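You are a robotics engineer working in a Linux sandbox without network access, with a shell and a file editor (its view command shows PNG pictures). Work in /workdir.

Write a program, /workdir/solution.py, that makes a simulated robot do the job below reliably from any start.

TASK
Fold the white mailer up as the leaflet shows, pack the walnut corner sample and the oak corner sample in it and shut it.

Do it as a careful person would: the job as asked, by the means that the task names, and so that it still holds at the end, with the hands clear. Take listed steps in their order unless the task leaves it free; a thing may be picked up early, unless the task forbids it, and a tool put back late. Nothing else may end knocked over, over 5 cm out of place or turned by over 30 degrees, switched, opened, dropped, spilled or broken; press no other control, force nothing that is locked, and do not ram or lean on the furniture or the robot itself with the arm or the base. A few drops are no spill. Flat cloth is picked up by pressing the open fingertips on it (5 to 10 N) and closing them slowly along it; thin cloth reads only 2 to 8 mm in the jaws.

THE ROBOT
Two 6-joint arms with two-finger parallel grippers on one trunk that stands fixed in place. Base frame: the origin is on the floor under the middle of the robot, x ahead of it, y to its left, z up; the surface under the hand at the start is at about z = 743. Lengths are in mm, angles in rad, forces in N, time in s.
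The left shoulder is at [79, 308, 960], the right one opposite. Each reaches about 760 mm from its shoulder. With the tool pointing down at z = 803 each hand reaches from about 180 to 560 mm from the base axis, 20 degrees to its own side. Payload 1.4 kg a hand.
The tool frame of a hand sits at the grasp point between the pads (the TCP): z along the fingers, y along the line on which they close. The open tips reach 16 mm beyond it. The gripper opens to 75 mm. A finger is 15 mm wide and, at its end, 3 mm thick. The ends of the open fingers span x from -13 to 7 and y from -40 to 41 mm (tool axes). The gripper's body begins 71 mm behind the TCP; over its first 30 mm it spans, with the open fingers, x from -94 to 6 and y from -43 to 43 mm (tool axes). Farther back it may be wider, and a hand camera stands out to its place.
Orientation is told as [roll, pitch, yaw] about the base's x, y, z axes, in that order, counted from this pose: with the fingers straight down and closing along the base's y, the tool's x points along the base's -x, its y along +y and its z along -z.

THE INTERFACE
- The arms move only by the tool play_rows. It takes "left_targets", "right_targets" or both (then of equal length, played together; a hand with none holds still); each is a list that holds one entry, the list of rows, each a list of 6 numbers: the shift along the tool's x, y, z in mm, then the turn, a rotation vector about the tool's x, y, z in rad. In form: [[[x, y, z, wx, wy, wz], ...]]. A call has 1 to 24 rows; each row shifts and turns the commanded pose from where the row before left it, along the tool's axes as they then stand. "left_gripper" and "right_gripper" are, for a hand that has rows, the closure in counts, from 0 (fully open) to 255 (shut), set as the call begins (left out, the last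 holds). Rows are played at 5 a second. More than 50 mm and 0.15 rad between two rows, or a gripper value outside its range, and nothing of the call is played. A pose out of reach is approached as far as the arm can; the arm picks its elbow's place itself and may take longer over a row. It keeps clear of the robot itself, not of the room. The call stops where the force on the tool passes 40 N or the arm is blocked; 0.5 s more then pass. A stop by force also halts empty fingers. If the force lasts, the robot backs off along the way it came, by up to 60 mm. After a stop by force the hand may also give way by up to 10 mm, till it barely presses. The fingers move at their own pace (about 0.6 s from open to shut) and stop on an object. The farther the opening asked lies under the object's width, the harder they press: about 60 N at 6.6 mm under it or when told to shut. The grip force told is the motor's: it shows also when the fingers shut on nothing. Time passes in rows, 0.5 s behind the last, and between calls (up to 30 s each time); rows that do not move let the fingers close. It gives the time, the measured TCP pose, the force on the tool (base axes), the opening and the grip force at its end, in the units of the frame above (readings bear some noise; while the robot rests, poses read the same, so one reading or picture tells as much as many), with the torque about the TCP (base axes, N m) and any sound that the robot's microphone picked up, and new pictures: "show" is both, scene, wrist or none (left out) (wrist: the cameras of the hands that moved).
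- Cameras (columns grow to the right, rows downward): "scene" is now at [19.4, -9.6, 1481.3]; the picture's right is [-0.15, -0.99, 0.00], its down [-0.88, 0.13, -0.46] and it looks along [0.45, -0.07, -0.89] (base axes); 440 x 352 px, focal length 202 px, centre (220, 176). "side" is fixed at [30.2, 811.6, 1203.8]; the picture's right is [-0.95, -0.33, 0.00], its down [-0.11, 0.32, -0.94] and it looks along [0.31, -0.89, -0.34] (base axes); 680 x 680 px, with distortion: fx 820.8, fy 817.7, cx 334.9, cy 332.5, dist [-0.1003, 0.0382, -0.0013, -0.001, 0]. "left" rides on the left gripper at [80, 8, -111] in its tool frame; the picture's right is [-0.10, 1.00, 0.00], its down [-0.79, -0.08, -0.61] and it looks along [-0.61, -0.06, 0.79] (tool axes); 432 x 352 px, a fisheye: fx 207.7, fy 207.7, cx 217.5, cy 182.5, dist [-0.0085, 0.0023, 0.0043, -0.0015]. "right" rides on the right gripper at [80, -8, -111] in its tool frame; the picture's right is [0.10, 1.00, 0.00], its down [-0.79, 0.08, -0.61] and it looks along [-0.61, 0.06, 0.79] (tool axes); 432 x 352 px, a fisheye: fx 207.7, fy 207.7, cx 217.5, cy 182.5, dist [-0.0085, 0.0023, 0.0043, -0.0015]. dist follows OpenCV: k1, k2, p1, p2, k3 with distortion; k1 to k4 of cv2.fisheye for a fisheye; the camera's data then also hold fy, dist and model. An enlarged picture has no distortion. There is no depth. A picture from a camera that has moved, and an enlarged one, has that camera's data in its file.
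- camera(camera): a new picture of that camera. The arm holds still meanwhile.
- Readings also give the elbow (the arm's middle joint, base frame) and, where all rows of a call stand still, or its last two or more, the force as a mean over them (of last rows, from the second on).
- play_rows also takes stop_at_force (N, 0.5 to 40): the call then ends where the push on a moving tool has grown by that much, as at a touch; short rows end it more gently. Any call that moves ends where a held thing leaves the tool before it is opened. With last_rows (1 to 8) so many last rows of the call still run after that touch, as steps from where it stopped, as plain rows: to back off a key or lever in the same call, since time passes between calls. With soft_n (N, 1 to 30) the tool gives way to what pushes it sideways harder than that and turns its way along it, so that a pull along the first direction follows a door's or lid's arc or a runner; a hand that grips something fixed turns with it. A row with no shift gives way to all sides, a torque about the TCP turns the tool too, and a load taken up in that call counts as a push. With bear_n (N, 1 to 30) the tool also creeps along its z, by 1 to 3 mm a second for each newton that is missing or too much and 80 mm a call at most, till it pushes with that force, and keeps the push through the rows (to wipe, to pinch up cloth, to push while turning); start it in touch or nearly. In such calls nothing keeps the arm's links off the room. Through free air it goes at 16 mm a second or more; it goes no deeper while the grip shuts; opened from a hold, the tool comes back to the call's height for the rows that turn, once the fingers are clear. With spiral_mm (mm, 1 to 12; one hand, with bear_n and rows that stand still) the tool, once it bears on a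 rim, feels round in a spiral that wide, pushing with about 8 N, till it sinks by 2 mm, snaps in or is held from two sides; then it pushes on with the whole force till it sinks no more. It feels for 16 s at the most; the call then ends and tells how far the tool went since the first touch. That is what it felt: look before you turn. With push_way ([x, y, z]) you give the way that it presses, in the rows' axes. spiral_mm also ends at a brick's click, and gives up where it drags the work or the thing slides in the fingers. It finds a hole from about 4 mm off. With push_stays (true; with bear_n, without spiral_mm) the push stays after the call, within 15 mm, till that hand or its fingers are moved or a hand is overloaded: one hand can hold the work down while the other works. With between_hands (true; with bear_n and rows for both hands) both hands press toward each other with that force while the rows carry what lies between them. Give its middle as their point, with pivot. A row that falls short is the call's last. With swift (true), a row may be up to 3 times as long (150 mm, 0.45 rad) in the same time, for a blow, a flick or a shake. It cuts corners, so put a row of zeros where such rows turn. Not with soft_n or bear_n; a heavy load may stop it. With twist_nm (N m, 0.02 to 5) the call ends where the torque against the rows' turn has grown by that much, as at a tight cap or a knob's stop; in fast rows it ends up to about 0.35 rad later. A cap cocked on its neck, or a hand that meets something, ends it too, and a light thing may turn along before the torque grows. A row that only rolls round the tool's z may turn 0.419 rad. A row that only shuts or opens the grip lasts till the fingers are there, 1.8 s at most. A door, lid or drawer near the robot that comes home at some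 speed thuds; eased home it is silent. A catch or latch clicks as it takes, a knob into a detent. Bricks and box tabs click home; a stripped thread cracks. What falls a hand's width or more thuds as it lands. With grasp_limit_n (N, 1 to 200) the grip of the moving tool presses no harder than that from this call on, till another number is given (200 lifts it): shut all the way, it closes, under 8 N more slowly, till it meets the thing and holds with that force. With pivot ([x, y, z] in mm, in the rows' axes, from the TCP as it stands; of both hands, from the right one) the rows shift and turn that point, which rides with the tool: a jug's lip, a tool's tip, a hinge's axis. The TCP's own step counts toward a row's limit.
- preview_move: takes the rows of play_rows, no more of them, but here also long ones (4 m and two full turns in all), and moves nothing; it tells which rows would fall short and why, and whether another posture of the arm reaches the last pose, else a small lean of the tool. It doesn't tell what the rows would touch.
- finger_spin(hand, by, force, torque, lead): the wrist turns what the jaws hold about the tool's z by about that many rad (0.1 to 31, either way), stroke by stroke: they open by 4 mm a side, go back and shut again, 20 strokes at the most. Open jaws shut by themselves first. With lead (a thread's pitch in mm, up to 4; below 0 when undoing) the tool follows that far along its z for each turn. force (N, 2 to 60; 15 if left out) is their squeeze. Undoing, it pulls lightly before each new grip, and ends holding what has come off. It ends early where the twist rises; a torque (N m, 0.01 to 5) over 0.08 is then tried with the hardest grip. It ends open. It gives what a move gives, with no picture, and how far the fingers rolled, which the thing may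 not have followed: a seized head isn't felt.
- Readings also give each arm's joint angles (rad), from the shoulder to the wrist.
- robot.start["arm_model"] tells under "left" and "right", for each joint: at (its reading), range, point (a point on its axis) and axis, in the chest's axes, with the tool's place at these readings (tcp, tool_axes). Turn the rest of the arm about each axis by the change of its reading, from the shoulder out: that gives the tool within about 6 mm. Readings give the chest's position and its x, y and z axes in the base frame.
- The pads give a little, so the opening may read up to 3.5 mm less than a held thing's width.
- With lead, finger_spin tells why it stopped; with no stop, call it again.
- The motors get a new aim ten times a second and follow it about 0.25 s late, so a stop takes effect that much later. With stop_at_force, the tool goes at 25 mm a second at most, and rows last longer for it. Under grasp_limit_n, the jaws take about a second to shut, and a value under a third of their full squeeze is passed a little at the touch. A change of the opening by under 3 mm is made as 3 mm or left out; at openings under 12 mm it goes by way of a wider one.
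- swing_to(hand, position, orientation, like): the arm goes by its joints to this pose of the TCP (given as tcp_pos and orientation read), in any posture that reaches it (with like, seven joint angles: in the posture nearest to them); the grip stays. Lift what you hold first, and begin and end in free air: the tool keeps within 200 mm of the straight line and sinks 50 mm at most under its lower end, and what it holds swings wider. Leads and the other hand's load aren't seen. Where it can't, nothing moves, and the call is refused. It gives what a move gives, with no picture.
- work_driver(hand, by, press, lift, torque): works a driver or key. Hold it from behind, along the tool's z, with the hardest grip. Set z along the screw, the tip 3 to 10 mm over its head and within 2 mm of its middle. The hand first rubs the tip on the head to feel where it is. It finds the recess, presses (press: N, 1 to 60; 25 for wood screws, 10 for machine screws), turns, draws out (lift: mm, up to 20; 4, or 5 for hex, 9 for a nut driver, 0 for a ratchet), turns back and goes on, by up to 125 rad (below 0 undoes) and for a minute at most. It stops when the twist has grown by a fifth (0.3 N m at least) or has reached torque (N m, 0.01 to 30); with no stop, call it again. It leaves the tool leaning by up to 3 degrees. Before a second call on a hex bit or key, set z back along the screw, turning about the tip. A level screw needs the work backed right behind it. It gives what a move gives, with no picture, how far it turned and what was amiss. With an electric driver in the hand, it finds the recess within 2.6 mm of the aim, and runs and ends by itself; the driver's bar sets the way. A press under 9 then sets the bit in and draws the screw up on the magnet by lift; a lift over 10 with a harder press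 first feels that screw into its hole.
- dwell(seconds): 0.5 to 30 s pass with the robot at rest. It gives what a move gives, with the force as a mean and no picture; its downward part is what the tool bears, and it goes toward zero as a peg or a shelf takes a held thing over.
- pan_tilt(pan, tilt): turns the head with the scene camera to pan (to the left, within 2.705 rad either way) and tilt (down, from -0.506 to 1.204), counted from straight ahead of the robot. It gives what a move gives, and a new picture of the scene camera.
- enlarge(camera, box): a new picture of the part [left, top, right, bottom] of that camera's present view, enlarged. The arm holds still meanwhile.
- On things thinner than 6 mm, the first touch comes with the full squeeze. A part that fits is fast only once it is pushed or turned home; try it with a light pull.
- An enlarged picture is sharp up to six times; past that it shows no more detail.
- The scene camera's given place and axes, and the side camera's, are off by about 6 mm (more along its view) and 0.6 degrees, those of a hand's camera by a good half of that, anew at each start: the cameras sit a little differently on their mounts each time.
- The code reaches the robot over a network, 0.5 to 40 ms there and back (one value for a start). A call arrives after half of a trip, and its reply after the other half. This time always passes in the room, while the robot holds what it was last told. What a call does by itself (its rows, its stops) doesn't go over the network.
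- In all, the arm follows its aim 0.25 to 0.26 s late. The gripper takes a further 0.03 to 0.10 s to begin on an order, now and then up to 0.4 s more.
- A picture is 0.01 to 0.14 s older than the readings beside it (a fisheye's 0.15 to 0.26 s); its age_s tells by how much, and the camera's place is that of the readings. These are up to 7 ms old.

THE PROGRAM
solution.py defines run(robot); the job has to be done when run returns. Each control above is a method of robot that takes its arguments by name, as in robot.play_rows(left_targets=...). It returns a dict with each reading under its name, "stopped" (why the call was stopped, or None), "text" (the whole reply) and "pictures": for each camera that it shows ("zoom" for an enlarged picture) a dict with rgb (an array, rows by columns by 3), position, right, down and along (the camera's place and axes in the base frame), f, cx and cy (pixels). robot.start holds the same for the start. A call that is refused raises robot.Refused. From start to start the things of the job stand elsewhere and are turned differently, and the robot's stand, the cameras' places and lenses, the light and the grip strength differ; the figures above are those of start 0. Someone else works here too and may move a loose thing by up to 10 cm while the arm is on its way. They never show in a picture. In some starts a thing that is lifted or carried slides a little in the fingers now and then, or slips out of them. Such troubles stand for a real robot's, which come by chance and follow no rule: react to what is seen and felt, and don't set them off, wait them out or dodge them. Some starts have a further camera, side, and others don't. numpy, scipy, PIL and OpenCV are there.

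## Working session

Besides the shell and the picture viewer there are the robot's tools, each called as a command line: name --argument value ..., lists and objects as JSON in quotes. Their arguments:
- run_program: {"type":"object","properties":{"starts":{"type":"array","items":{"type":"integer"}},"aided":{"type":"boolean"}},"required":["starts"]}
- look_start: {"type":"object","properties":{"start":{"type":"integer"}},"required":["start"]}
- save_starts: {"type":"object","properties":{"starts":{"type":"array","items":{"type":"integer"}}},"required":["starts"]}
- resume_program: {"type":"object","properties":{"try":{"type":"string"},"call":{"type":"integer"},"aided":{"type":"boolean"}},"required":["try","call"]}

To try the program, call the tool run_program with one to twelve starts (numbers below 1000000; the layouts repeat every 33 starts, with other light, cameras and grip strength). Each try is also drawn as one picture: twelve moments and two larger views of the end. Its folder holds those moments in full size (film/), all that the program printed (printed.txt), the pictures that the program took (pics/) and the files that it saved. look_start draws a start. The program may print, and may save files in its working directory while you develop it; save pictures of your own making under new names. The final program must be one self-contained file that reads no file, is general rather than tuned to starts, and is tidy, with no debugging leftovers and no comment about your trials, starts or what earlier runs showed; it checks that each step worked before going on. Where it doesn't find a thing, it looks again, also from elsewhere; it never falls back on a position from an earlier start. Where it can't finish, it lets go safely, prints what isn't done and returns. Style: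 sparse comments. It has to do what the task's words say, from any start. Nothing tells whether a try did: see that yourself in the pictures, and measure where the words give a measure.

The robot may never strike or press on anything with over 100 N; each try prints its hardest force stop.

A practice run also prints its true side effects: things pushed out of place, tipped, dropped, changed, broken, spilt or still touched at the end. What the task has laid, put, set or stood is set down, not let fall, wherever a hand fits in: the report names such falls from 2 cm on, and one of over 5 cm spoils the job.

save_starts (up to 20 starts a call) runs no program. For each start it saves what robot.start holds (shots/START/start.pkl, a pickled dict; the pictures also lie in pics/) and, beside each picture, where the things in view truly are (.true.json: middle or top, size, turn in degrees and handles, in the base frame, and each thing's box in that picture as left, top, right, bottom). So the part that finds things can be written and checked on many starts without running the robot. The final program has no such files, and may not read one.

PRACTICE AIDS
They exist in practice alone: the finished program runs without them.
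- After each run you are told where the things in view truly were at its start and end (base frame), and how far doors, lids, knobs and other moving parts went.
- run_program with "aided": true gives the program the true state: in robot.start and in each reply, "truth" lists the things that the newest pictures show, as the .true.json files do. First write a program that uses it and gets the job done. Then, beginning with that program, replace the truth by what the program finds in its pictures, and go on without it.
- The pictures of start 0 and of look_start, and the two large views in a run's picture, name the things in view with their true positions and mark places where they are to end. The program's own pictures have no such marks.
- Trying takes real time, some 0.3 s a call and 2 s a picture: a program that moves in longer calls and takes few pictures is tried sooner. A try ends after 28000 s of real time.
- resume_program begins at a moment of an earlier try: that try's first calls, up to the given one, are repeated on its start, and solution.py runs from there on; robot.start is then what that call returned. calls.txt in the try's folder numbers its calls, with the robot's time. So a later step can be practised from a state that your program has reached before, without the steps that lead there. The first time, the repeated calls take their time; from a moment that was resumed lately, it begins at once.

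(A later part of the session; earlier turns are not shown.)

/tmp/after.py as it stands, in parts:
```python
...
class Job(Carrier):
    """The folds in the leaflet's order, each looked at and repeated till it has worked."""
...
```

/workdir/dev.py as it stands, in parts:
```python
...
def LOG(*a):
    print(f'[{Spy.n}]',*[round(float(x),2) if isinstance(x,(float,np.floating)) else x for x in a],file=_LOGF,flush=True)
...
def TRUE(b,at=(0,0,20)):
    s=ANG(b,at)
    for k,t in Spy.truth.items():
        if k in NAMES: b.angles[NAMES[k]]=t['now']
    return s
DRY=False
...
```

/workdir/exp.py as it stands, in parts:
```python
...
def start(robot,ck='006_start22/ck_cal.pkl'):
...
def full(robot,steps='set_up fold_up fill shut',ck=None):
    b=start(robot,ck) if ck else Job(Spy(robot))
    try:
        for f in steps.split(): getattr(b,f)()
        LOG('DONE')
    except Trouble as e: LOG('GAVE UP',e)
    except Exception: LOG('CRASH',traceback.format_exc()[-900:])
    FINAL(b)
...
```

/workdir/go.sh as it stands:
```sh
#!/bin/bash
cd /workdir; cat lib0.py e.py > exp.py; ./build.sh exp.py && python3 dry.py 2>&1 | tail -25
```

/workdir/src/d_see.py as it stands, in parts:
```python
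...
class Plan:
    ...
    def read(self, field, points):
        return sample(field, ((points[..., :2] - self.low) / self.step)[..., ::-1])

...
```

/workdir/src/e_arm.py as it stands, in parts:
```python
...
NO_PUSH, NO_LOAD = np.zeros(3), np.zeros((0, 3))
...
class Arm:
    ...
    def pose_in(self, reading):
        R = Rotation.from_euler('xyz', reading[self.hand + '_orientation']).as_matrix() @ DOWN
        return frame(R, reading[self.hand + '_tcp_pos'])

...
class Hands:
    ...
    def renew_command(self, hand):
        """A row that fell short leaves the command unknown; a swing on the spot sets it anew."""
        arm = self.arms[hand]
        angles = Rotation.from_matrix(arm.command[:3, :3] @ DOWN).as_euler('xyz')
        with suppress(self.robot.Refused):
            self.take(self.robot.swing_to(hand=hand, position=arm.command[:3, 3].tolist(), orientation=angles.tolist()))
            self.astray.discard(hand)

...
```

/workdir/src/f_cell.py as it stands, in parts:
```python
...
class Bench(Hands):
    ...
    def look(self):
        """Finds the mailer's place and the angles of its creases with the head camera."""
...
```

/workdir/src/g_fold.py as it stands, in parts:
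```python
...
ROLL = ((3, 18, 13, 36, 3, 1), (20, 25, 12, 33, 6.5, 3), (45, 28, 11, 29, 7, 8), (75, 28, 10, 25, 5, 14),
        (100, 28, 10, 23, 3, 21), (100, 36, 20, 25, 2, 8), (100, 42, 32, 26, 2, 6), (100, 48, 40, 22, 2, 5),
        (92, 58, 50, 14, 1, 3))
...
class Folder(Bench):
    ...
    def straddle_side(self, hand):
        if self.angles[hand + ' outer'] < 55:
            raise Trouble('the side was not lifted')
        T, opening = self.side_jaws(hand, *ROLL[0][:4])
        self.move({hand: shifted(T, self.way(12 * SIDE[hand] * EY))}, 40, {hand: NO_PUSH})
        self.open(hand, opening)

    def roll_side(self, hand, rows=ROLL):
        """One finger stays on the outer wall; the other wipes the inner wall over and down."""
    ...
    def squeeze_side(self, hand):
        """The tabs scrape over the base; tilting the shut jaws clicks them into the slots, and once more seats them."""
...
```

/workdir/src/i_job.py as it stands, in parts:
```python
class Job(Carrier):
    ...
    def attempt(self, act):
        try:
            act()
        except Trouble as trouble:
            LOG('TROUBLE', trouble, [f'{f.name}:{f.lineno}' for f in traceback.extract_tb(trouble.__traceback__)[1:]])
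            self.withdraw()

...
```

```bash
cd /workdir && cat > e.py <<'EOF'
_lock=Job.lock_left
def _verbose_lock(b):
    global VERBOSE
    VERBOSE=True
    try: _lock(b)
    finally: VERBOSE=False
Job.lock_left=_verbose_lock
def _stop(b): raise KeyboardInterrupt
Job.square_right_ears=_stop
def run(robot):
    try: full(robot,'fold_up','006_start22/ck_cal.pkl') if DRY else full(robot,'set_up fold_up')
    except KeyboardInterrupt: LOG('END')
EOF
./go.sh | tail -3; cat build.sh; grep -n "def ANG" -A14 *.py src/*.py | grep -v "^solution\|^final\|^exp" | head -30; grep -n "def RESUME" -A16 src/*.py dev*.py spy*.py 2>/dev/null | head -30; grep -n "WALL_Y" src/c_box.py
```

```text
CMD slab 21 left ['run:2680', 'full:2650', 'fold_up:2378', 'until:2157', 'attempt:2142', '_verbose_lock:2674', 'lock_left:2334', 'roll_side:1581']
dry ok
#!/bin/bash
# build.sh exp.py : dev build
cd /workdir; cat src/[a-y]_*.py dev.py $1 > solution.py; python3 -m py_compile solution.py
dev.py:58:def ANG(b,at=(0,0,20)):
dev.py-59-    n0=Spy.n; b.close_up(apply(b.box,np.array(at)+np.array([[-.7,-1,0],[.7,1,0]])*60),0)
dev.py-60-    T={k:t for k,t in Spy.truth.items() if t['n']>n0}
dev.py-61-    short=lambda k:k.replace('left ','L').replace('right ','R').replace(' wall','').replace('wall ','').replace('front ear','fe').replace('back ear','be').replace('lid wing','wing').replace(' flap','')
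dev.py-62-    m=T.get('white mailer')
dev.py-63-    return (f"({m['centre'][0]:.0f},{m['centre'][1]:.0f},{m['yaw']+90:.0f}) t{m['tilt']} " if m else '')+' '.join(f"{short(k)}={t['now']:.0f}" for k,t in sorted(T.items()) if 'now' in t and abs(t['now'])>.5)
dev.py-64-NAMES={'front wall':'front','back wall':'back','lid':'lid','tuck flap':'tuck'}
dev.py-65-for _s in SIDE: NAMES.update({f'{_s} {a}':f'{_s} {c}' for a,c in [('front ear','front ear'),('back ear','back ear'),('outer wall','outer'),('wall top','top'),('inner wall','inner'),('lid wing','wing')]})
dev.py-66-def TRUE(b,at=(0,0,20)):
dev.py-67-    s=ANG(b,at)
dev.py-68-    for k,t in Spy.truth.items():
dev.py-69-        if k in NAMES: b.angles[NAMES[k]]=t['now']
dev.py-70-    return s
dev.py-71-DRY=False
dev.py-72-HEIGHT=63.
--
dev.py:24:def RESUME(robot,cls,path):
dev.py-25-    n,d=pickle.load(open('/workdir/runs/'+path,'rb')); b=cls.__new__(cls); b.__dict__.update(d); b.robot=robot; Spy.n=n; b.plan=Plan()
dev.py-26-    for k,v in dict(astray=set(),samples=[],slots_filled=[],fixtures=np.zeros((1,3)),whites={},middle_y=0).items(): b.__dict__.setdefault(k,v)
dev.py-27-    for h,a in list(b.arms.items()):
dev.py-28-        x=Arm.__new__(Arm); x.__dict__.update(a); x.squeeze=0; b.arms[h]=x
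dev.py-29-    return b
dev.py-30-def CHECK(b,name):
dev.py-31-    d={k:v for k,v in b.__dict__.items() if k not in('robot','plan')}; d['scene']={**b.scene,'rgb':np.zeros((352,440,0))}; d['arms']={h:a.__dict__ for h,a in b.arms.items()}
dev.py-32-    pickle.dump((Spy.n,d),open(f'ck_{name}.pkl','wb'))
dev.py-33-    if isinstance(name,str): LOG('CHECKPOINT',name)
dev.py-34-def SNAP(b,label,cam='side',at=(20,0,50),half=210):
dev.py-35-    from PIL import Image, ImageDraw
dev.py-36-    n0=Spy.n
dev.py-37-    if cam=='side':
dev.py-38-        if not hasattr(b,'side'): b.side=b.robot.start['pictures'].get('side')
dev.py-39-        c=b.side
dev.py-40-        if c is None: cam='scene'
3:WALL_X, WALL_Y = 66.5, 108.2
15:        'base': (None, (0, 0), EX, both_sides([(-WALL_X, WALL_Y), (WALL_X, WALL_Y)])),
29:        add('outer', 'base', WALL_Y, [(-68, WALL_Y), (-68, TOP_Y), (68, TOP_Y), (68, WALL_Y)])
```

run_program --starts '[474]' --aided true

```text
start 474: the program ran to its end; ended at 763 s after 477 calls; force stops 0; side effects: none; picture: runs/168_start474/film.png
truly, at the start (base frame, mm): white mailer middle [361.0, -45.0, 745.0], turned -99.0 degrees; walnut corner sample middle [703.0, 227.0, 754.0], turned 133.0 degrees; white mailer inside top [365.0, -45.0, 747.0], turned -99.0 degrees; oak corner sample middle [362.0, -364.0, 754.0], turned -70.0 degrees; white mailer right wall top middle [333.0, -217.0, 745.0], turned to -0.0 degrees (shut 90.0, open 0.0); white mailer right outer wall middle [339.0, -183.0, 745.0], turned to 0.0 degrees (shut 90.0, open 0.0); white mailer right inner wall middle [328.0, -251.0, 745.0], turned to -0.0 degrees (shut 90.0, open 0.0); white mailer right front ear middle [244.0, -162.0, 745.0], turned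 to -0.0 degrees (shut 90.0, open 0.0); white mailer right back ear middle [435.0, -193.0, 745.0], turned to 0.0 degrees (shut 90.0, open 0.0); packing work board middle [459.0, -162.0, 739.0], turned -99.0 degrees; white mailer front wall middle [265.0, -29.0, 745.0], turned to 0.0 degrees (shut 90.0, open 0.0); white mailer back wall middle [458.0, -60.0, 745.0], turned to 0.0 degrees (shut 90.0, open 0.0); white mailer right lid wing middle [535.0, -195.0, 745.0], turned to 0.0 degrees (shut 90.0, open 0.0); white mailer lid middle [553.0, -76.0, 745.0], turned to -0.0 degrees (shut 90.0, open 0.0); white mailer left inner wall middle [395.0, 162.0, 745.0], turned to -0.0 degrees (shut 90.0, open 0.0); white mailer left outer wall middle [384.0, 94.0, 745.0], turned to 0.0 degrees (shut 90.0, open 0.0)
truly, at the end (base frame, mm): white mailer middle [366.0, -8.0, 745.0], turned -90.0 degrees; walnut corner sample middle [703.0, 227.0, 754.0], turned 133.0 degrees; white mailer inside top [370.0, -8.0, 747.0], turned -90.0 degrees; oak corner sample middle [386.0, -456.0, 754.0], turned -91.0 degrees; white mailer left wall top middle [366.0, 97.0, 808.0], turned to 92.7 degrees (shut 90.0, open 0.0); white mailer left front ear middle [330.0, 97.0, 775.0], turned to 89.6 degrees (shut 90.0, open 0.0); white mailer left outer wall middle [366.0, 100.0, 777.0], turned to 89.6 degrees (shut 90.0, open 0.0); white mailer left inner wall middle [366.0, 93.0, 777.0], turned to 86.7 degrees (shut 90.0, open 0.0); white mailer lid middle [431.0, -8.0, 873.0], turned to -0.4 degrees (shut 90.0, open 0.0); white mailer left back ear middle [402.0, 97.0, 775.0], turned to 89.6 degrees (shut 90.0, open 0.0); white mailer right lid wing middle [431.0, -129.0, 875.0], turned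 to 0.0 degrees (shut 90.0, open 0.0); white mailer left lid wing middle [432.0, 112.0, 875.0], turned to -1.6 degrees (shut 90.0, open 0.0); white mailer right front ear middle [329.0, -120.0, 775.0], turned to 75.3 degrees (shut 90.0, open 0.0); white mailer right back ear middle [403.0, -121.0, 775.0], turned to 73.9 degrees (shut 90.0, open 0.0); white mailer front wall middle [300.0, -8.0, 777.0], turned to 91.0 degrees (shut 90.0, open 0.0); white mailer back wall middle [432.0, -8.0, 777.0], turned to 91.1 degrees (shut 90.0, open 0.0)
truly, parts that move: white mailer right wall top turns from 90 (shut) to 0 (open) degrees: -0 at the start, -0.4 to 0.9 on the way, 0.8 at the end; white mailer right outer wall turns from 90 (shut) to 0 (open) degrees: 0 at the start, 0 to 1.4 on the way, 0.6 at the end; white mailer right inner wall turns from 90 (shut) to 0 (open) degrees: -0 at the start, -0.1 to 44 on the way, 17.3 at the end; white mailer right front ear turns from 90 (shut) to 0 (open) degrees: -0 at the start, -6.3 to 123.1 on the way, 75.3 at the end; white mailer right back ear turns from 90 (shut) to 0 (open) degrees: 0 at the start, -7.9 to 136.1 on the way, 73.9 at the end; white mailer front wall turns from 90 (shut) to 0 (open) degrees: 0 at the start, 0 to 137.8 on the way, 91 at the end; white mailer back wall turns from 90 (shut) to 0 (open) degrees: 0 at the start, -0.1 to 91.2 on the way, 91.1 at the end; white mailer right lid wing turns from 90 (shut) to 0 (open) degrees: 0 at the start, 0 to 0 on the way, 0 at the end
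```

```bash
cd /workdir && grep -n "lock the left" -A60 runs/168_start474/log.txt | cut -c1-260; ls runs/168_start474/ck_* | tail -12 | tr '\n' ' '; echo; grep -v play_rows runs/167_start474/calls.txt | awk '$1>370 && $1<600' | tr '\n' ';'; sed -n 1,8p src/c_box.py
```

```text
64:[380] STAGE lock the left side
65-[400] look (0,-0,0) q93
66-[403] raised [-19.9 111.8  49.6] to [-18.  111.2  54. ] op 0.0 (366,-1,0) t0 back=69 front=74 Lbe=89 Lfe=89 Linner=16 Louter=89 Ltop=1 Rbe=73 Rfe=75 Rtop=1
67-[407] look (-1,0,0) q94 Lfe=72 Lbe=72
68-[416] on [   1.3 -115.2   68.3] to [   5.7 -117.4   63.7] op 74.7 (366,-1,0) t0 back=68 Lbe=71 Lfe=72 Linner=16 Louter=41 Ltop=1 Rbe=77 Rfe=75 Rinner=17 Rtop=1
69-[418] 62 [  -2.7 -113.6   63.5] to [   3.  -112.    62.7] op 61.4 (366,-1,0) t0 back=76 front=74 Lbe=71 Lfe=72 Linner=16 Louter=40 Ltop=1 Rbe=79 Rfe=76 Rtop=1
70-[420] 50 [  -0.3 -104.2   61.6] to [   0.  -104.    58.7] op 49.6 (366,-1,0) t0 back=78 front=78 Lbe=71 Lfe=72 Linner=16 Louter=36 Ltop=1 Rbe=91 Rfe=88 Rtop=1
71-[422] 42 [  0.2 -99.   59.1] to [  0.  -98.7  56. ] op 41.1 (366,-1,0) t0 back=81 front=81 Lbe=73 Lfe=73 Linner=16 Louter=35 Ltop=1 Rbe=97 Rfe=93 Rtop=1
72-[423] look (1,0,-0) q92 front=81 Louter=35 Rfe=90 !Rbe=97
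73-[425] raised [-22.3 110.8  52.8] to [-18.  111.2  54. ] op 0.0 (366,-1,0) t1 back=81 front=81 Lbe=89 Lfe=89 Linner=16 Louter=88 Ltop=1 Rbe=100 Rfe=96 Router=1 Rtop=1
74-[427] 36 [  0.7 -94.3  57. ] to [ -0.  -94.7  54. ] op 35.5 (366,-1,0) t1 back=84 front=84 Lbe=89 Lfe=89 Linner=16 Louter=88 Ltop=1 Rbe=106 Rfe=101 Router=1
75-[429] 32 [  0.7 -92.1  55.6] to [ -0.  -92.   52.7] op 31.8 (366,-2,0) t1 back=86 front=85 Lbe=89 Lfe=89 Linner=16 Louter=88 Ltop=1 lid=-1 Rbe=108 Rfe=103 Router=1
76-[431] 30 [  0.8 -85.3  52.6] to [ -0. -86.  52.] op 28.1 (366,-2,0) t1 back=90 front=88 Lbe=90 Lfe=89 Linner=16 Louter=88 Ltop=1 lid=-1 Rbe=116 Rfe=110 Router=1
77-[433] look (0,-0,-0) q90 Lfe=77 Lbe=82 Rfe=103 !Rfe=112 !Rbe=119 !Lfe=90 !Lbe=90
78-[437] [3, 18] [-20.5 106.9  58.8] to [-18.  107.1  59.3] op 47.0 (366,-2,0) t0 back=90 front=90 Lbe=90 Lfe=90 Linner=17 Louter=90 Ltop=3 Rbe=121 Rfe=114 Router=1
79-[439] [20, 25] [-20.2 103.3  57.9] to [-18.  104.1  56. ] op 47.4 (366,-2,0) t0 back=90 front=90 Lbe=90 Lfe=90 Linner=28 Louter=90 Ltop=11 Rbe=122 Rfe=115 Router=1
80-[441] [45, 28] [-19.6 100.6  52.7] to [-18.  101.5  50.8] op 47.7 (366,-2,0) t0 back=90 front=90 Lbe=90 Lfe=90 Linner=35 Louter=90 Ltop=28 Rbe=122 Rfe=115 Router=1
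81-[443] [75, 28] [-19.5 100.5  37. ] to [-18.  100.7  44.6] op 44.4 (366,-2,0) t0 back=91 front=90 Lbe=90 Lfe=90 Linner=25 Louter=90 Ltop=92 Rbe=122 Rfe=115 Router=1
82-[445] [100, 28] [-21.4 101.8  35.2] to [-18.  101.3  40. ] op 40.3 (366,-2,0) t0 back=91 front=90 Lbe=90 Lfe=90 Linner=22 Louter=89 Ltop=98 Rbe=122 Rfe=115 Router=1
83-[447] [100, 36] [-20.4  98.7  35.7] to [-18.   98.2  36.8] op 33.7 (366,-2,0) t0 back=91 front=90 Lbe=90 Lfe=90 Linner=36 Louter=89 Ltop=98 Rbe=122 Rfe=115 Router=1
84-[448] STOPPED stopped in row 4 (left hand): the held thing left the tool; the comman [0.6, -0.6, 0.8] [-0.5, 0.1, 0.7]
85-[450] [100, 42] [-20.7  95.2  30.7] to [-18.   95.2  31.9] op 31.1 (366,-2,0) t0 back=91 front=91 Lbe=90 Lfe=90 Linner=45 Louter=89 Ltop=98 Rbe=123 Rfe=116 Router=1
86-[452] [100, 48] [-21.1  94.3  20.9] to [-18.   94.4  25.5] op 31.1 (366,-2,0) t0 back=91 front=91 Lbe=90 Lfe=90 Linner=53 Louter=89 Ltop=98 Rbe=123 Rfe=116 Router=1
87-[454] [92, 58] [-22.2  92.6  14.4] to [-18.   92.5  17.2] op 35.1 (366,-2,0) t0 back=91 front=91 Lbe=90 Lfe=90 Linner=53 Louter=89 Ltop=98 Rbe=124 Rfe=116 Router=1
88-[457] squeezed [ 3. -5. -1.] [-20.3 103.   14.8] lean -3 8.9 90.4 67.3 112.7 (367,-5,0) t1 
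89-[459] TEXT heard: click, click
90-[460] tilted [-9. 15. 15.] [-25.3 102.9  11. ] lean -10 13.7 90.5 79.9 100.4 (366,-7,0) t0 
91-[463] open [ 4. -5. -3.] [-18.9 104.2  20.7] lean -1 45.1 89.7 80.3 99.0 (366,-8,0) t0 
92-[465] squeezed [-4.  4.  8.] [-18.4 100.6  19.7] lean -2 8.9 90.3 80.7 99.7 (366,-8,0) t0 
93-[468] tilted [-5. 10. 23.] [-19.9 103.2  17.5] lean -16 18.1 90.4 94.0 86.5 (367,-8,0) t0 
94-[471] open [ 4. -6. -2.] [-18.1 104.9  21.8] lean -1 45.1 89.6 92.7 86.7 (367,-8,0) t0 
95-[477] look (0,-6,0) q90 Rfe=75
96-[477] STAGE square the right ears
97-[477] END
runs/168_start474/ck_332.pkl runs/168_start474/ck_335.pkl runs/168_start474/ck_351.pkl runs/168_start474/ck_364.pkl runs/168_start474/ck_380.pkl runs/168_start474/ck_400.pkl runs/168_start474/ck_407.pkl runs/168_start474/ck_423.pkl runs/168_start474/ck_433.pkl runs/168_start474/ck_477.pkl runs/168_start474/ck_55.pkl runs/168_start474/ck_81.pkl 
383 649.0 s enlarge;388 657.0 s enlarge;401 672.8 s enlarge;407 686.2 s enlarge;412 696.8 s enlarge;420 704.5 s enlarge;426 714.7 s enlarge;536 901.0 s enlarge;537 904.4 s enlarge;538 906.1 s enlarge;541 918.7 s enlarge;551 931.4 s enlarge;557 944.6 s enlarge;562 955.0 s enlarge;573 965.5 s enlarge;579 974.9 s enlarge;# The mailer's cutting pattern (mm): x runs from the front wall to the lid, y to the left.
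HALF = 1.5
WALL_X, WALL_Y = 66.5, 108.2
EAR_Y, TOP_Y, INNER_Y, END_Y = 105., 171.4, 178.1, 240.
LID_X, TUCK_X, END_X, WING_Y = 129.5, 259., 315., 97.


def both_sides(points):
```

```bash
cd /workdir && grep -n "def \|^class " src/e_arm.py src/f_cell.py; sed -n '/def send/,/def [a-z_]*(self.*$/p' src/e_arm.py | head -70; sed -n '/def move/,/^    def open/p' src/e_arm.py | head -70
```

```text
src/e_arm.py:14:def slab_distance(points):
src/e_arm.py:19:def gap(a, b):
src/e_arm.py:24:def span(A, B):
src/e_arm.py:29:def divided(path, step):
src/e_arm.py:34:def shortfall(reply):
src/e_arm.py:40:def hand_skin(opening):
src/e_arm.py:50:def arm_balls(hand, T, j, opening):
src/e_arm.py:60:class Arm:
src/e_arm.py:63:    def __init__(self, hand, reading):
src/e_arm.py:72:    def pose_in(self, reading):
src/e_arm.py:76:    def read(self, reading):
src/e_arm.py:85:    def base(self, errors):
src/e_arm.py:89:    def joint_errors(self, j, errors):
src/e_arm.py:98:    def pose_at(self, j, errors=None):
src/e_arm.py:102:    def joints_for(self, T):
src/e_arm.py:112:    def pose(self):
src/e_arm.py:116:    def goal(self):
src/e_arm.py:120:    def camera(self):
src/e_arm.py:123:    def balls(self, T, opening=None):
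src/e_arm.py:129:    def body_gap(self, j, opening=None):
src/e_arm.py:134:    def parts(self):
src/e_arm.py:144:    def calibrate(self, views):
src/e_arm.py:146:        def misses(errors):
src/e_arm.py:158:    def commanded(self):
src/e_arm.py:169:    def sliding_lag(self, way):
src/e_arm.py:172:    def step_to(self, T, push):
src/e_arm.py:181:    def learn_friction(self):
src/e_arm.py:186:    def trim(self):
src/e_arm.py:205:class Hands:
src/e_arm.py:208:    def __init__(self, robot):
src/e_arm.py:216:    def clearance(self, hand, T, opening=None):
src/e_arm.py:223:    def room(self, hand, T, opening=None):
src/e_arm.py:226:    def reachable(self, hand, T, any_posture=True):
src/e_arm.py:232:        def misses(j):
src/e_arm.py:246:    def take(self, reply):
src/e_arm.py:253:    def within_row_limits(self, poses):
src/e_arm.py:264:    def send(self, poses, openings=None, **options):
src/e_arm.py:293:    def renew_command(self, hand):
src/e_arm.py:301:    def move(self, paths, speed=60., pushes=None, openings=None, **options):
src/e_arm.py:322:    def settle(self, *hands, within=1.5, tries=4):
src/e_arm.py:333:    def miss(self, hand):
src/e_arm.py:337:    def grip(self, hand, opening, force):
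src/e_arm.py:340:    def open(self, hand, opening):
src/e_arm.py:345:    def obstacles(self):
src/e_arm.py:348:    def crowding(self, hand, poses, opening, things):
src/e_arm.py:360:    def travel(self, hand, B, over=0., opening=None, speed=200., check=None):
src/f_cell.py:5:def rectangle(low, high):
src/f_cell.py:9:def apart(a, b):
src/f_cell.py:13:class Bench(Hands):
src/f_cell.py:16:    def __init__(self, robot):
src/f_cell.py:31:    def head(self):
src/f_cell.py:34:    def balanced(self, view, pic):
src/f_cell.py:38:    def overview(self):
src/f_cell.py:42:    def close_up(self, points, margin=8):
src/f_cell.py:51:    def hand_view(self, hand):
src/f_cell.py:58:    def hidden(self, pic, margin=8):
src/f_cell.py:67:    def cluttered(self, pic, camera):
src/f_cell.py:73:    def locked_creases(self):
src/f_cell.py:77:    def head_fit(self, pose, margin, fixed):
src/f_cell.py:81:    def check_place(self):
src/f_cell.py:90:    def look(self):
src/f_cell.py:105:    def look_from_side(self):
src/f_cell.py:118:    def withdraw(self):
src/f_cell.py:132:    def rest_pose(self, hand):
src/f_cell.py:137:    def rest(self, *hands, ahead=0):
src/f_cell.py:144:    def obstacles(self):
src/f_cell.py:150:    def turn_head(self, pan):
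src/f_cell.py:154:    def find_blank(self):
src/f_cell.py:175:    def blank_cover(self, pose):
src/f_cell.py:178:    def survey(self):
src/f_cell.py:211:    def find_samples(self):
src/f_cell.py:237:    def wood_near(self, pic, camera, near, radius):
src/f_cell.py:247:    def lying_near(self, pic, camera, near, radius=20, may_stand=True):
src/f_cell.py:257:    def seen_again(self, pic, camera, expected):
src/f_cell.py:266:    def standing_near(self, pic, camera, near, least_share=0., least_pixels=0):
src/f_cell.py:280:    def ground(self, sample_pose):
src/f_cell.py:285:    def calibration_poses(self, hand):
src/f_cell.py:300:    def calibrate(self, hand):
    def send(self, poses, openings=None, **options):
        for hand, mm in (openings or {}).items():
            options[hand + '_gripper'] = int(np.clip(round(255 * (1 - mm / 75)), 0, 255))
        while True:
            fine = self.within_row_limits(poses)
            for hand, path in fine.items():
                steps = [inverse(A) @ B for A, B in zip(path, path[1:25])]
                options[hand + '_targets'] = [[np.r_[D[:3, 3], turn_vector(D[:3, :3])].tolist() for D in steps]]
            reply = self.robot.play_rows(**options)
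            stop, done = reply['stopped'] or '', len(steps)
            wanted = {hand: [arm.command] for hand, arm in self.arms.items()}
            for hand, arm in self.arms.items():
                arm.command = arm.pose_in(reply) if stop else fine[hand][done] if hand in fine else arm.command
            self.take(reply)
            self.astray = set() if stop else self.astray | set(fine) if shortfall(reply) else self.astray
            # Card that only brushes both fingers counts as held, and its leaving ends the call.
            if 'left the tool' in stop and not len(self.load):
                done = min(done, max(1, int(re.search(r'row (\d+)', stop + ' row 1').group(1)) - 1))
                left = {hand: path[done:done + 1] + path[done:] for hand, path in fine.items()}
                poses = {hand: left.get(hand) or wanted[hand] * max(map(len, left.values())) for hand in SIDE}
            elif stop or shortfall(reply) > 1.5:
                for arm in self.arms.values():
                    arm.aim, arm.lead, arm.push = arm.joints.copy(), np.zeros(6), NO_PUSH
                raise Trouble('a move was cut short')
            else:
                poses = {hand: path[done + 1:] for hand, path in fine.items()}
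                if not any(poses.values()):
                    return reply

    def renew_command(self, hand):
    def move(self, paths, speed=60., pushes=None, openings=None, **options):
        """paths: for each hand a pose or equally many poses. pushes: the force to reach, at the end or at each pose."""
        pushes = pushes or {}
        paths = {h: [self.arms[h].goal] + (list(p) if np.ndim(p) == 3 else [p]) for h, p in paths.items()}
        count = max([2] + [len(p) for p in paths.values()])
        for hand in {**(openings or {}), **pushes}:
            paths.setdefault(hand, [self.arms[hand].goal] * count)
        marks = []
        for k in range(count - 1):
            length = max(span(p[k], p[k + 1]) for p in paths.values())
            n = max(int(np.ceil(length / (speed / 5) - 0.01)), 3 if pushes and count == 2 else 1)
            marks += [(k, (i + 1) / n) for i in range(n)]
        poses = {}
        for hand, p in paths.items():
            arm = self.arms[hand]
            path = (self.reachable(hand, blend(p[k], p[k + 1], t, TIP), False) for k, t in marks)
            push = np.asarray(pushes.get(hand, arm.push), float)
            push = np.r_[[arm.push], push] if push.ndim == 2 else np.linspace(arm.push, push, count)
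            poses[hand] = [arm.step_to(T, (1 - t) * push[k] + t * push[k + 1]) for T, (k, t) in zip(path, marks)]
        return self.send(poses, openings, **options)

    def settle(self, *hands, within=1.5, tries=4):
        """In free air: brings the fingertips to their aim."""
        self.send({h: [self.arms[h].command] for h in hands})
        for _ in range(tries):
            for h in hands:
                self.arms[h].learn_friction()
            hands = [h for h in hands if self.miss(h) > within]
            if not hands:
                break
            self.send({h: [self.arms[h].trim()] * 2 for h in hands})

    def miss(self, hand):
        arm = self.arms[hand]
        return np.linalg.norm(apply(arm.pose, TIP) - apply(arm.goal, TIP))

    def grip(self, hand, opening, force):
        return self.send({hand: [self.arms[hand].command] * 2}, {hand: opening}, grasp_limit_n=force)

    def open(self, hand, opening):
```

```bash
cd /workdir && sed -n 293,300p src/e_arm.py; sed -n 60,84p src/e_arm.py; sed -n 246,252p src/e_arm.py; sed -n 77,131p src/f_cell.py; sed -n 150,175p lib0.py; sed -n 1,23p dev.py
```

```text
    def renew_command(self, hand):
        """A row that fell short leaves the command unknown; a swing on the spot sets it anew."""
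        arm = self.arms[hand]
        angles = Rotation.from_matrix(arm.command[:3, :3] @ DOWN).as_euler('xyz')
        with suppress(self.robot.Refused):
            self.take(self.robot.swing_to(hand=hand, position=arm.command[:3, 3].tolist(), orientation=angles.tolist()))
            self.astray.discard(hand)

class Arm:
    """One arm: its readings, its calibration and the aim that it was last given."""

    def __init__(self, hand, reading):
        self.hand = hand
        self.errors = np.zeros(len(SPREAD))
        self.command = self.pose_in(reading)
        self.mount = None
        self.read(reading)
        self.aim, self.lead, self.push = self.joints.copy(), np.zeros(6), NO_PUSH
        self.point, self.way, self.friction = TIP, np.zeros(6), np.array([STICTION, STICTION])

    def pose_in(self, reading):
        R = Rotation.from_euler('xyz', reading[self.hand + '_orientation']).as_matrix() @ DOWN
        return frame(R, reading[self.hand + '_tcp_pos'])

    def read(self, reading):
        self.raw = self.pose_in(reading)
        self.joints = solve_joints(self.hand, self.raw)[0]
        self.opening = reading[self.hand + '_opening']
        self.squeeze = reading[self.hand + '_grasp_force']
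        self.force = vec(*reading[self.hand + '_force'])
        self.lag = solve_joints(self.hand, self.command)[0] - self.joints
        self.links = self.joints - BACKLASH * np.clip(1.5 * self.lag / STICTION, -1, 1)

    def take(self, reply):
        if 'left_tcp_pos' in reply:
            for arm in self.arms.values():
                arm.read(reply)
        self.heard += ' '.join(line for line in reply['text'].split('\n') if 'click' in line or 'thud' in line)
        return reply

    def head_fit(self, pose, margin, fixed):
        pic = self.close_up(card_points(pose, self.angles), margin)
        return Fit(pic, self.head, self.hidden(pic, 10) | self.cluttered(pic, self.head), pose, self.angles, fixed)

    def check_place(self):
        """While no hand holds it, someone else may move the mailer."""
        if not any(arm.push.any() for arm in self.arms.values()):
            fit = self.head_fit(self.box, 15, self.angles)
            shift = fit.shift()
            if np.abs(shift).max() > 10 and fit.agreement(shift) > fit.agreement(0 * shift) + 0.2:
                LOG('MOVED', shift, fit.agreement(shift), fit.agreement(0 * shift))
                raise Trouble('the mailer was moved')

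    def look(self):
        """Finds the mailer's place and the angles of its creases with the head camera."""
        pose = self.box
        for attempt, margin in enumerate((6, 35, 6, 70, 6)):
            if attempt == 3:
                self.withdraw()
            found, angles, agreement = self.head_fit(pose, margin, self.locked_creases()).solve()
            if agreement > 0.5:
                if margin < 10 and span(pose, found) < 25:
                    self.box = found
                    self.angles.update({name: angle * (abs(angle) > 2.5) for name, angle in angles.items()})
                    return
                pose = found
        raise Trouble('the mailer does not look as it should')

    def look_from_side(self):
        """From above, a lid that is ajar has the outline of a shut one."""
        arm = self.arms['left']
        arm.point = TIP
        self.travel('left', self.box @ frame(tool_axes(90, 65, 90), (0, 265, 195)), opening=0)
        whole = self.hand_view('left')
        pic = self.balanced('lid', self.robot.enlarge(camera='left', box=[108, 0, 324, 176])['pictures']['zoom'])
        camera = arm.camera @ inverse(camera_frame(whole)) @ camera_frame(pic)
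        fixed = [name for name in self.angles if name not in ('lid', 'tuck')]
        _, angles, agreement = Fit(pic, camera, self.cluttered(pic, camera), self.box, self.angles, fixed).solve()
        if agreement > 0.6:
            self.angles.update(angles)

    def withdraw(self):
        self.load = NO_LOAD
        for hand, arm in self.arms.items():
            if span(arm.goal, self.rest_pose(hand)) > 40:
                with suppress(Trouble):
                    low = apply(arm.pose, TIP)[2] < self.table + 22
                    self.move({}, pushes={hand: NO_PUSH}, openings={hand: arm.opening + 12 if low else 75})
                    self.move({hand: shifted(backed(arm.goal, 18), 6 * EZ)}, 60)
                    self.open(hand, 75)
                    self.move({hand: shifted(backed(arm.goal, 50), 10 * EZ)}, 80)
        for hand in 3 * list(SIDE):
            with suppress(Trouble):
                self.rest(hand)

        for c in calls[::-1]:
            if c[0].isdigit() and abs(float(c[1])-robot.start['time'])<.35 and glob.glob(f'{d}/ck_{c[0]}.pkl'):
                A=pickle.load(open(f'{d}/ck_{c[0]}.pkl','rb'))[1]['arms']
                if 'left_tcp_pos' not in robot.start or all(np.linalg.norm(A[h]['raw'][:3,3]-robot.start[h+'_tcp_pos'])<3 for h in SIDE): LOG('FROM',d,c[0]); return f'{d[14:]}/ck_{c[0]}.pkl'
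import pickle, traceback
np.set_printoptions(suppress=True,precision=1,linewidth=200)
_LOGF=open('log.txt','w')
def LOG(*a):
    print(f'[{Spy.n}]',*[round(float(x),2) if isinstance(x,(float,np.floating)) else x for x in a],file=_LOGF,flush=True)
class Spy:
    n=0; truth={}; shots=[]
    def __init__(s,robot): s._r=robot; s.start=robot.start; s.Refused=robot.Refused; s.note(robot.start)
    def note(s,r):
        for t in r.get('truth') or []: Spy.truth[t['name'].replace('white mailer ','')]=dict(t,n=Spy.n)
    def __getattr__(s,k):
        f=getattr(s._r,k)
        def g(**a):
            Spy.n+=1; r=f(**a); s.note(r)
            if r.get('stopped'): LOG('STOPPED',r['stopped'][:70],r['left_force'],r['right_force'])
            if k=='play_rows':
                for l in r['text'].split('\n'):
                    if not l.startswith(('time','left_','right_','chest','head','stops so far','stopped in','left joints','right joints')) and l.strip(): LOG('TEXT',l[:220])
            return r
        return g
def CHECK(b,name):
    d={k:v for k,v in b.__dict__.items() if k!='robot'}
    pickle.dump((Spy.n,d),open(f'ck_{name}.pkl','wb')); LOG('CHECKPOINT',name)
```

```bash
cd /workdir && cat > e_474.py <<'EOF'
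ONLY=['back','front','Lbe','Lfe','Linner','Louter','Ltop']
def adopt(robot,ck,n):
    b=start(robot,ck); Spy.n=n
    r=b.robot.dwell(seconds=.5)
    for h,a in b.arms.items():
        a.command=a.pose_in(r); a.read(r); b.renew_command(h); a.aim,a.lead,a.push=a.joints.copy(),np.zeros(6),NO_PUSH
    return b
def run(robot):
    global VERBOSE
    if DRY: return
    b=adopt(robot,'168_start474/ck_380.pkl',538)
    LOG(TRUE(b)); LOG(b.box[:3,3])
    b.angles.update({'left outer':90,'left top':90,'left inner':90,'front':88,'back':86})
    b.look()
    VERBOSE=True
    b.attempt(b.lock_left); b.look(); LOG('END')
EOF
cp e_474.py e.py; ./go.sh | tail -3
```

```text
dry ok
```

resume_program --try "167_start474" --call 538 --aided true

```text
start 474: the program ran to its end; ended at 1169 s after 232 calls; force stops 0; side effects: none; picture: runs/169_start474/film.png
truly, at the start (base frame, mm): white mailer middle [361.0, -45.0, 745.0], turned -99.0 degrees; walnut corner sample middle [703.0, 227.0, 754.0], turned 133.0 degrees; white mailer inside top [365.0, -45.0, 747.0], turned -99.0 degrees; oak corner sample middle [362.0, -364.0, 754.0], turned -70.0 degrees; white mailer right wall top middle [333.0, -217.0, 745.0], turned to -0.0 degrees (shut 90.0, open 0.0); white mailer right outer wall middle [339.0, -183.0, 745.0], turned to 0.0 degrees (shut 90.0, open 0.0); white mailer right inner wall middle [328.0, -251.0, 745.0], turned to -0.0 degrees (shut 90.0, open 0.0); white mailer right front ear middle [244.0, -162.0, 745.0], turned to -0.0 degrees (shut 90.0, open 0.0); white mailer right back ear middle [435.0, -193.0, 745.0], turned to 0.0 degrees (shut 90.0, open 0.0); packing work board middle [459.0, -162.0, 739.0], turned -99.0 degrees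; white mailer front wall middle [265.0, -29.0, 745.0], turned to 0.0 degrees (shut 90.0, open 0.0); white mailer back wall middle [458.0, -60.0, 745.0], turned to 0.0 degrees (shut 90.0, open 0.0); white mailer right lid wing middle [535.0, -195.0, 745.0], turned to 0.0 degrees (shut 90.0, open 0.0); white mailer lid middle [553.0, -76.0, 745.0], turned to -0.0 degrees (shut 90.0, open 0.0); white mailer left inner wall middle [395.0, 162.0, 745.0], turned to -0.0 degrees (shut 90.0, open 0.0); white mailer left outer wall middle [384.0, 94.0, 745.0], turned to 0.0 degrees (shut 90.0, open 0.0)
truly, at the end (base frame, mm): white mailer middle [346.0, -51.0, 745.0], turned -93.0 degrees; walnut corner sample middle [703.0, 226.0, 754.0], turned 133.0 degrees; white mailer inside top [350.0, -51.0, 747.0], turned -93.0 degrees; oak corner sample middle [386.0, -457.0, 754.0], turned -90.0 degrees; white mailer right inner wall middle [336.0, -259.0, 754.0], turned to 14.2 degrees (shut 90.0, open 0.0); white mailer right wall top middle [337.0, -226.0, 746.0], turned to 0.5 degrees (shut 90.0, open 0.0); mailer leaflet middle [576.0, -491.0, 876.0], turned -99.0 degrees; white mailer left wall top middle [353.0, 98.0, 797.0], turned to 30.3 degrees (shut 90.0, open 0.0); white mailer right front ear middle [298.0, -161.0, 779.0], turned to 76.0 degrees (shut 90.0, open 0.0); white mailer right outer wall middle [339.0, -191.0, 746.0], turned to 0.4 degrees (shut 90.0, open 0.0); white mailer left inner wall middle [351.0, 70.0, 813.0], turned to 75.9 degrees (shut 90.0, open 0.0); white mailer right lid wing middle [458.0, -177.0, 864.0], turned to 1.3 degrees (shut 90.0, open 0.0); white mailer left outer wall middle [352.0, 77.0, 770.0], turned to 49.8 degrees (shut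 90.0, open 0.0); white mailer right back ear middle [392.0, -159.0, 785.0], turned to 89.9 degrees (shut 90.0, open 0.0); white mailer left front ear middle [309.0, 61.0, 779.0], turned to 80.3 degrees (shut 90.0, open 0.0); shirt mount middle [507.0, 641.0, 743.0], turned -99.0 degrees
truly, parts that move: white mailer right wall top turns from 90 (shut) to 0 (open) degrees: -0 at the start, -0 to 6.6 on the way, 0.5 at the end; white mailer right outer wall turns from 90 (shut) to 0 (open) degrees: 0 at the start, -0.1 to 2 on the way, 0.4 at the end; white mailer right inner wall turns from 90 (shut) to 0 (open) degrees: -0 at the start, -0.1 to 40 on the way, 14.2 at the end; white mailer right front ear turns from 90 (shut) to 0 (open) degrees: -0 at the start, -5.8 to 139.6 on the way, 76 at the end; white mailer right back ear turns from 90 (shut) to 0 (open) degrees: 0 at the start, -9.3 to 164.4 on the way, 89.9 at the end; white mailer front wall turns from 90 (shut) to 0 (open) degrees: 0 at the start, 0 to 137.6 on the way, 81.7 at the end; white mailer back wall turns from 90 (shut) to 0 (open) degrees: 0 at the start, 0 to 92 on the way, 66.4 at the end; white mailer right lid wing turns from 90 (shut) to 0 (open) degrees: 0 at the start, 0 to 6.3 on the way, 1.3 at the end
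```

```bash
cd /workdir && cut -c1-200 runs/169_start474/log.txt | head -70
```

```text
[542] (363,-29,-2) t0 Lbe=70 Lfe=76 Linner=82 Lwing=-2 Louter=47 Ltop=22 Rfe=76 Rinner=14 Rtop=1
[542] [366.1  -4.2 756.6]
[543] look (-1,-27,-2) q89 front=78 back=71 Lbe=66 Louter=40 Rbe=85 !Ltop=22 !Louter=47
[544] look (0,0,-0) q92 front=77 back=71 Lfe=73 Louter=38 Linner=87 Rbe=83 !Ltop=22 !Louter=47
[545] look (-0,-0,0) q91 front=78 back=71 Lbe=43 Louter=40 Linner=93 Rbe=85 !Ltop=22 !Linner=82 !Louter=47 !Lbe=70
[558] look (0,-0,0) q92 Lbe=37 Rinner=16 !Ltop=22 !Linner=82 !Louter=47
[561] raised [-18.4 111.9  51.5] to [-18.  111.2  54. ] op 0.0 (363,-29,-2) t0 back=71 front=76 Lbe=89 Lfe=89 Linner=78 Louter=88 Ltop=20
[565] look (-0,0,0) q92 front=76 Lfe=78 Lbe=45 Louter=45 Rbe=78 !Ltop=20 !Linner=78 !Louter=51 !Lbe=73 !Rbe=85
[574] on [   3.9 -113.3   68.5] to [   5.  -115.3   63.2] op 74.7 (363,-29,-2) t0 back=70 Lbe=72 Lfe=76 Linner=78 Louter=51 Ltop=20
[576] 62 [  -2.1 -111.1   63.5] to [   3.  -112.    62.7] op 61.4 (363,-29,-2) t0 back=78 front=76 Lbe=76 Lfe=74 Linner=78 Louter=47 Ltop=20
[578] 50 [   0.4 -104.6   61. ] to [   0.  -104.    58.7] op 50.0 (363,-29,-2) t0 back=80 front=79 Lbe=77 Lfe=76 Linner=78 Louter=45 Ltop=20
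[580] 42 [  2.4 -98.9  58. ] to [  0.  -98.7  56. ] op 41.4 (363,-29,-2) t0 back=83 front=83 Lbe=79 Lfe=79 Linner=78 Louter=44 Ltop=20
[581] look (0,0,-0) q89 Lbe=15 Louter=35 Rfe=87 !Ltop=20 !Linner=78 !Louter=44 !Lbe=79 !Rbe=110
[583] raised [-19.4 110.5  52.4] to [-18.  111.2  54. ] op 0.0 (363,-29,-2) t0 back=83 front=83 Lbe=89 Lfe=89 Linner=78 Louter=89 Ltop=20
[585] 36 [  2.9 -95.5  55.7] to [  0.  -94.7  54. ] op 35.1 (363,-29,-2) t0 back=86 front=84 Lbe=89 Lfe=89 Linner=78 Louter=89 Ltop=20
[587] 32 [  3.2 -93.1  54.1] to [  0.  -92.   52.7] op 31.4 (363,-29,-2) t0 back=88 front=86 Lbe=90 Lfe=89 Linner=78 Louter=89 Ltop=20
[589] 30 [  3.8 -87.3  52.3] to [  0. -86.  52.] op 31.4 (363,-29,-2) t0 back=91 front=88 Lbe=90 Lfe=90 Linner=78 Louter=89 Ltop=20
[591] look (0,-1,0) q90 back=90 Lbe=82 Linner=86 Rfe=99 !Ltop=20 !Linner=78 !Lfe=90 !Rfe=106 !Lbe=90 !Rbe=129
[595] [3, 18] [-21.4 107.5  56.5] to [-18.  107.1  59.3] op 46.2 (363,-29,-2) t0 back=92 front=89 Lbe=90 Lfe=90 Linner=78 Louter=88 Ltop=20
[597] [20, 25] [-21.  103.9  55.2] to [-18.  104.1  56. ] op 46.2 (363,-29,-2) t0 back=92 front=89 Lbe=90 Lfe=90 Linner=78 Louter=89 Ltop=20
[599] [45, 28] [-19.7 101.   42.7] to [-18.  101.5  50.8] op 46.6 (363,-29,-2) t0 back=92 front=89 Lbe=90 Lfe=90 Linner=89 Louter=89 Ltop=25
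[601] [75, 28] [-19.  100.8  40.6] to [-18.  100.7  44.6] op 44.0 (363,-29,-2) t0 back=92 front=90 Lbe=90 Lfe=89 Linner=90 Louter=88 Ltop=31
[603] [100, 28] [-22.1 104.2  37.9] to [-18.  101.3  40. ] op 40.0 (363,-29,-2) t0 back=92 front=90 Lbe=89 Lfe=89 Linner=90 Louter=85 Ltop=44
[604] STOPPED stopped in row 6 (left hand): the held thing left the tool; the comman [-0.9, 0.5, 0.5] [-0.8, 0.0, 0.9]
[606] [100, 36] [-18.4  99.9  36.5] to [-18.   98.2  36.8] op 33.7 (363,-29,-2) t0 back=92 front=90 Lbe=90 Lfe=89 Linner=108 Louter=86 Ltop=31
[607] STOPPED stopped in row 5 (left hand): the held thing left the tool; the comman [0.5, -0.4, 1.9] [0.3, 0.6, 1.3]
[609] [100, 42] [-20.9  95.5  28.6] to [-18.   95.2  31.9] op 30.7 (363,-29,-2) t0 back=92 front=90 Lbe=90 Lfe=90 Linner=120 Louter=88 Ltop=28
[611] [100, 48] [-23.2  94.1  20.5] to [-18.   94.4  25.5] op 30.7 (363,-29,-2) t0 back=92 front=90 Lbe=90 Lfe=90 Linner=124 Louter=89 Ltop=29
[613] [92, 58] [-26.3  92.7  13.3] to [-18.   92.5  17.2] op 34.8 (363,-29,-2) t0 back=92 front=90 Lbe=90 Lfe=90 Linner=122 Louter=89 Ltop=31
[616] squeezed [ 4. -6. -2.] [-23.4 104.8  13.7] lean -3 8.5 90.5 56.5 122.9 (363,-30,-2) t
[619] tilted [-8. 16. 17.] [-27.3 104.7  12.7] lean -10 12.6 90.5 59.5 120.0 (362,-31,-1) t
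[622] open [ 3. -6. -1.] [-21.4 100.1  21.9] lean 1 44.8 88.3 42.1 111.0 (363,-31,-2) t
[624] squeezed [-4.  5.  5.] [-21.2 103.7  17.7] lean -2 8.5 90.5 55.1 124.2 (363,-31,-2) t
[627] tilted [-5. 13. 22.] [-22.4 105.9  15.1] lean -16 18.1 90.5 59.9 119.7 (363,-32,-2) t
[630] open [ 5. -6. -2.] [-20.1  99.2  21. ] lean 1 45.1 88.3 44.0 109.2 (363,-32,-2) t
[632] [92, 58] [-22.6  90.4  13.8] to [-18.   92.5  17.2] op 34.4 (363,-32,-2) t0 back=92 front=91 Lbe=90 Lfe=90 Linner=111 Louter=88 Ltop=42
[634] [100, 48] [-25.3  91.3  16. ] to [-18.   94.4  25.5] op 31.4 (363,-32,-2) t0 back=92 front=91 Lbe=90 Lfe=90 Linner=113 Louter=89 Ltop=42
[636] [100, 42] [-32.6  93.3  21.9] to [-18.   95.2  31.9] op 31.4 (363,-32,-2) t0 back=92 front=91 Lbe=90 Lfe=90 Linner=111 Louter=88 Ltop=41
[638] [100, 36] [-34.   94.3  27. ] to [-18.   98.2  36.8] op 38.5 (363,-32,-2) t0 back=92 front=91 Lbe=90 Lfe=90 Linner=112 Louter=87 Ltop=30
[640] [100, 28] [-33.7  98.8  31. ] to [-18.  101.3  40. ] op 47.4 (363,-32,-2) t0 back=92 front=92 Lbe=89 Lfe=89 Linner=100 Louter=82 Ltop=27
[642] [100, 36] [-34.2  97.8  38.9] to [-18.   98.2  36.8] op 34.8 (363,-32,-2) t0 back=92 front=92 Lbe=89 Lfe=89 Linner=112 Louter=84 Ltop=18
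[643] STOPPED stopped in row 6 (left hand): the held thing left the tool; the comman [-0.1, -0.4, 0.4] [0.9, 0.1, 0.5]
[645] [100, 42] [-31.5  93.7  27.5] to [-18.   95.2  31.9] op 31.4 (363,-32,-2) t0 back=92 front=92 Lbe=90 Lfe=90 Linner=112 Louter=88 Ltop=36
[647] [100, 48] [-28.8  92.1  19. ] to [-18.   94.4  25.5] op 31.4 (363,-32,-2) t0 back=92 front=92 Lbe=90 Lfe=90 Linner=117 Louter=89 Ltop=36
[649] [92, 58] [-26.6  90.7  13.6] to [-18.   92.5  17.2] op 35.5 (363,-32,-2) t0 back=92 front=92 Lbe=90 Lfe=90 Linner=115 Louter=88 Ltop=38
[652] squeezed [ 3. -7. -1.] [-21.6 102.3  13.5] lean -3 8.5 90.5 55.8 123.5 (363,-32,-2) t
[655] tilted [-9. 16. 16.] [-25.3 102.1  12. ] lean -9 12.6 90.5 59.2 120.3 (362,-34,-2) t
[658] open [ 3. -6. -1.] [-19.3 101.4  20.8] lean 0 45.5 88.8 45.2 112.6 (363,-35,-2) t
[660] squeezed [-4.  5.  4.] [-20.2 100.4  16. ] lean -2 8.5 90.5 56.1 123.3 (363,-35,-2) t
[663] tilted [-6. 12. 22.] [-22.5 102.7  13.6] lean -15 18.1 90.5 59.9 119.7 (362,-36,-2) t
[666] open [ 3. -6. -2.] [-18.8 101.3  19.7] lean 0 45.1 89.0 45.8 113.3 (362,-36,-2) t
[668] [92, 58] [-22.2  88.1  12.7] to [-18.   92.5  17.2] op 34.4 (362,-36,-2) t0 back=91 front=91 Lbe=90 Lfe=90 Linner=111 Louter=88 Ltop=44
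[670] [100, 48] [-25.4  88.7  18.3] to [-18.   94.4  25.5] op 31.4 (362,-36,-2) t0 back=91 front=92 Lbe=90 Lfe=90 Linner=111 Louter=88 Ltop=43
[672] [100, 42] [-29.8  93.3  22. ] to [-18.   95.2  31.9] op 31.4 (362,-36,-2) t0 back=91 front=92 Lbe=90 Lfe=90 Linner=114 Louter=89 Ltop=42
[674] [100, 36] [-32.7  91.7  29.1] to [-18.   98.2  36.8] op 37.4 (362,-36,-2) t0 back=91 front=92 Lbe=90 Lfe=90 Linner=110 Louter=87 Ltop=32
[676] [100, 28] [-33.1  94.7  28.5] to [-18.  101.3  40. ] op 49.6 (362,-36,-2) t0 back=91 front=92 Lbe=89 Lfe=89 Linner=96 Louter=82 Ltop=32
[678] [100, 36] [-33.8  94.1  37.8] to [-18.   98.2  36.8] op 35.9 (362,-36,-2) t0 back=92 front=92 Lbe=89 Lfe=89 Linner=115 Louter=85 Ltop=16
[679] STOPPED stopped in row 5 (left hand): the held thing left the tool; the comman [-0.7, -0.6, 0.2] [1.4, 1.2, 0.8]
[681] [100, 42] [-30.4  90.9  27.9] to [-18.   95.2  31.9] op 31.1 (362,-36,-2) t0 back=92 front=92 Lbe=90 Lfe=90 Linner=113 Louter=88 Ltop=35
[683] [100, 48] [-29.3  89.   20.2] to [-18.   94.4  25.5] op 31.1 (362,-36,-2) t0 back=92 front=92 Lbe=90 Lfe=90 Linner=117 Louter=89 Ltop=36
[685] [92, 58] [-26.6  89.5  13.3] to [-18.   92.5  17.2] op 35.1 (362,-36,-2) t0 back=91 front=92 Lbe=90 Lfe=90 Linner=118 Louter=89 Ltop=37
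[688] squeezed [ 4. -8. -2.] [-21.7  99.4  12.7] lean -2 8.5 90.5 55.9 123.5 (362,-36,-2) t
[691] tilted [-9. 15. 16.] [-25.6  99.2  11.5] lean -9 12.2 90.5 59.2 120.3 (361,-37,-2) t
[694] open [ 4. -5. -3.] [-17.9 100.9  20.4] lean 0 45.1 89.6 46.3 115.4 (362,-39,-2) t
[696] squeezed [-4.  3.  5.] [-17.9  96.6  19.5] lean -1 8.1 90.5 55.3 124.0 (362,-39,-2) t
[699] tilted [-4. 11. 24.] [-18.7  99.1  16.9] lean -15 17.0 90.5 59.6 120.0 (362,-39,-2) t
[702] open [ 3. -6. -1.] [-18.9 103.1  20.9] lean 0 45.1 90.0 48.4 116.0 (362,-39,-2) t
[704] [92, 58] [-22.9  89.5  13.3] to [-18.   92.5  17.2] op 34.4 (362,-39,-2) t0 back=91 front=91 Lbe=90 Lfe=90 Linner=113 Louter=89 Ltop=46
[706] [100, 48] [-25.8  88.8  17.8] to [-18.   94.4  25.5] op 31.4 (362,-39,-2) t0 back=91 front=92 Lbe=90 Lfe=90 Linner=112 Louter=89 Ltop=45
[708] [100, 42] [-30.1  93.4  22.7] to [-18.   95.2  31.9] op 31.4 (362,-39,-2) t0 back=91 front=92 Lbe=90 Lfe=90 Linner=115 Louter=89 Ltop=44
```

```bash
cd /workdir && ls runs/169_start474/ck_* | tr '\n' ' '; sed -n '590,593p' runs/169_start474/calls.txt; cat > e.py <<'EOF'
ONLY=['back','front','Linner','Louter','Ltop']
FIRM=((3,18,13,36,3,1),(45,28,8,29,4,8),(60,28,8,27,10,14),(75,28,8,25,10,20),(100,28,8,23,7,26),(100,28,10,23,3,21))
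def run(robot):
    global VERBOSE
    if DRY: return
    b=start(robot,'169_start474/ck_591.pkl'); VERBOSE=True
    b.straddle_side(L); b.roll_side(L,FIRM+ROLL[5:]); b.heard=''; LOG(b.squeeze_side(L))
EOF
./go.sh | tail -1
```

```text
runs/169_start474/ck_545.pkl runs/169_start474/ck_558.pkl runs/169_start474/ck_565.pkl runs/169_start474/ck_581.pkl runs/169_start474/ck_591.pkl runs/169_start474/ck_770.pkl 590 979.9 s play_rows
591 980.0 s enlarge
592 982.7 s play_rows
593 984.5 s play_rows
dry ok
```

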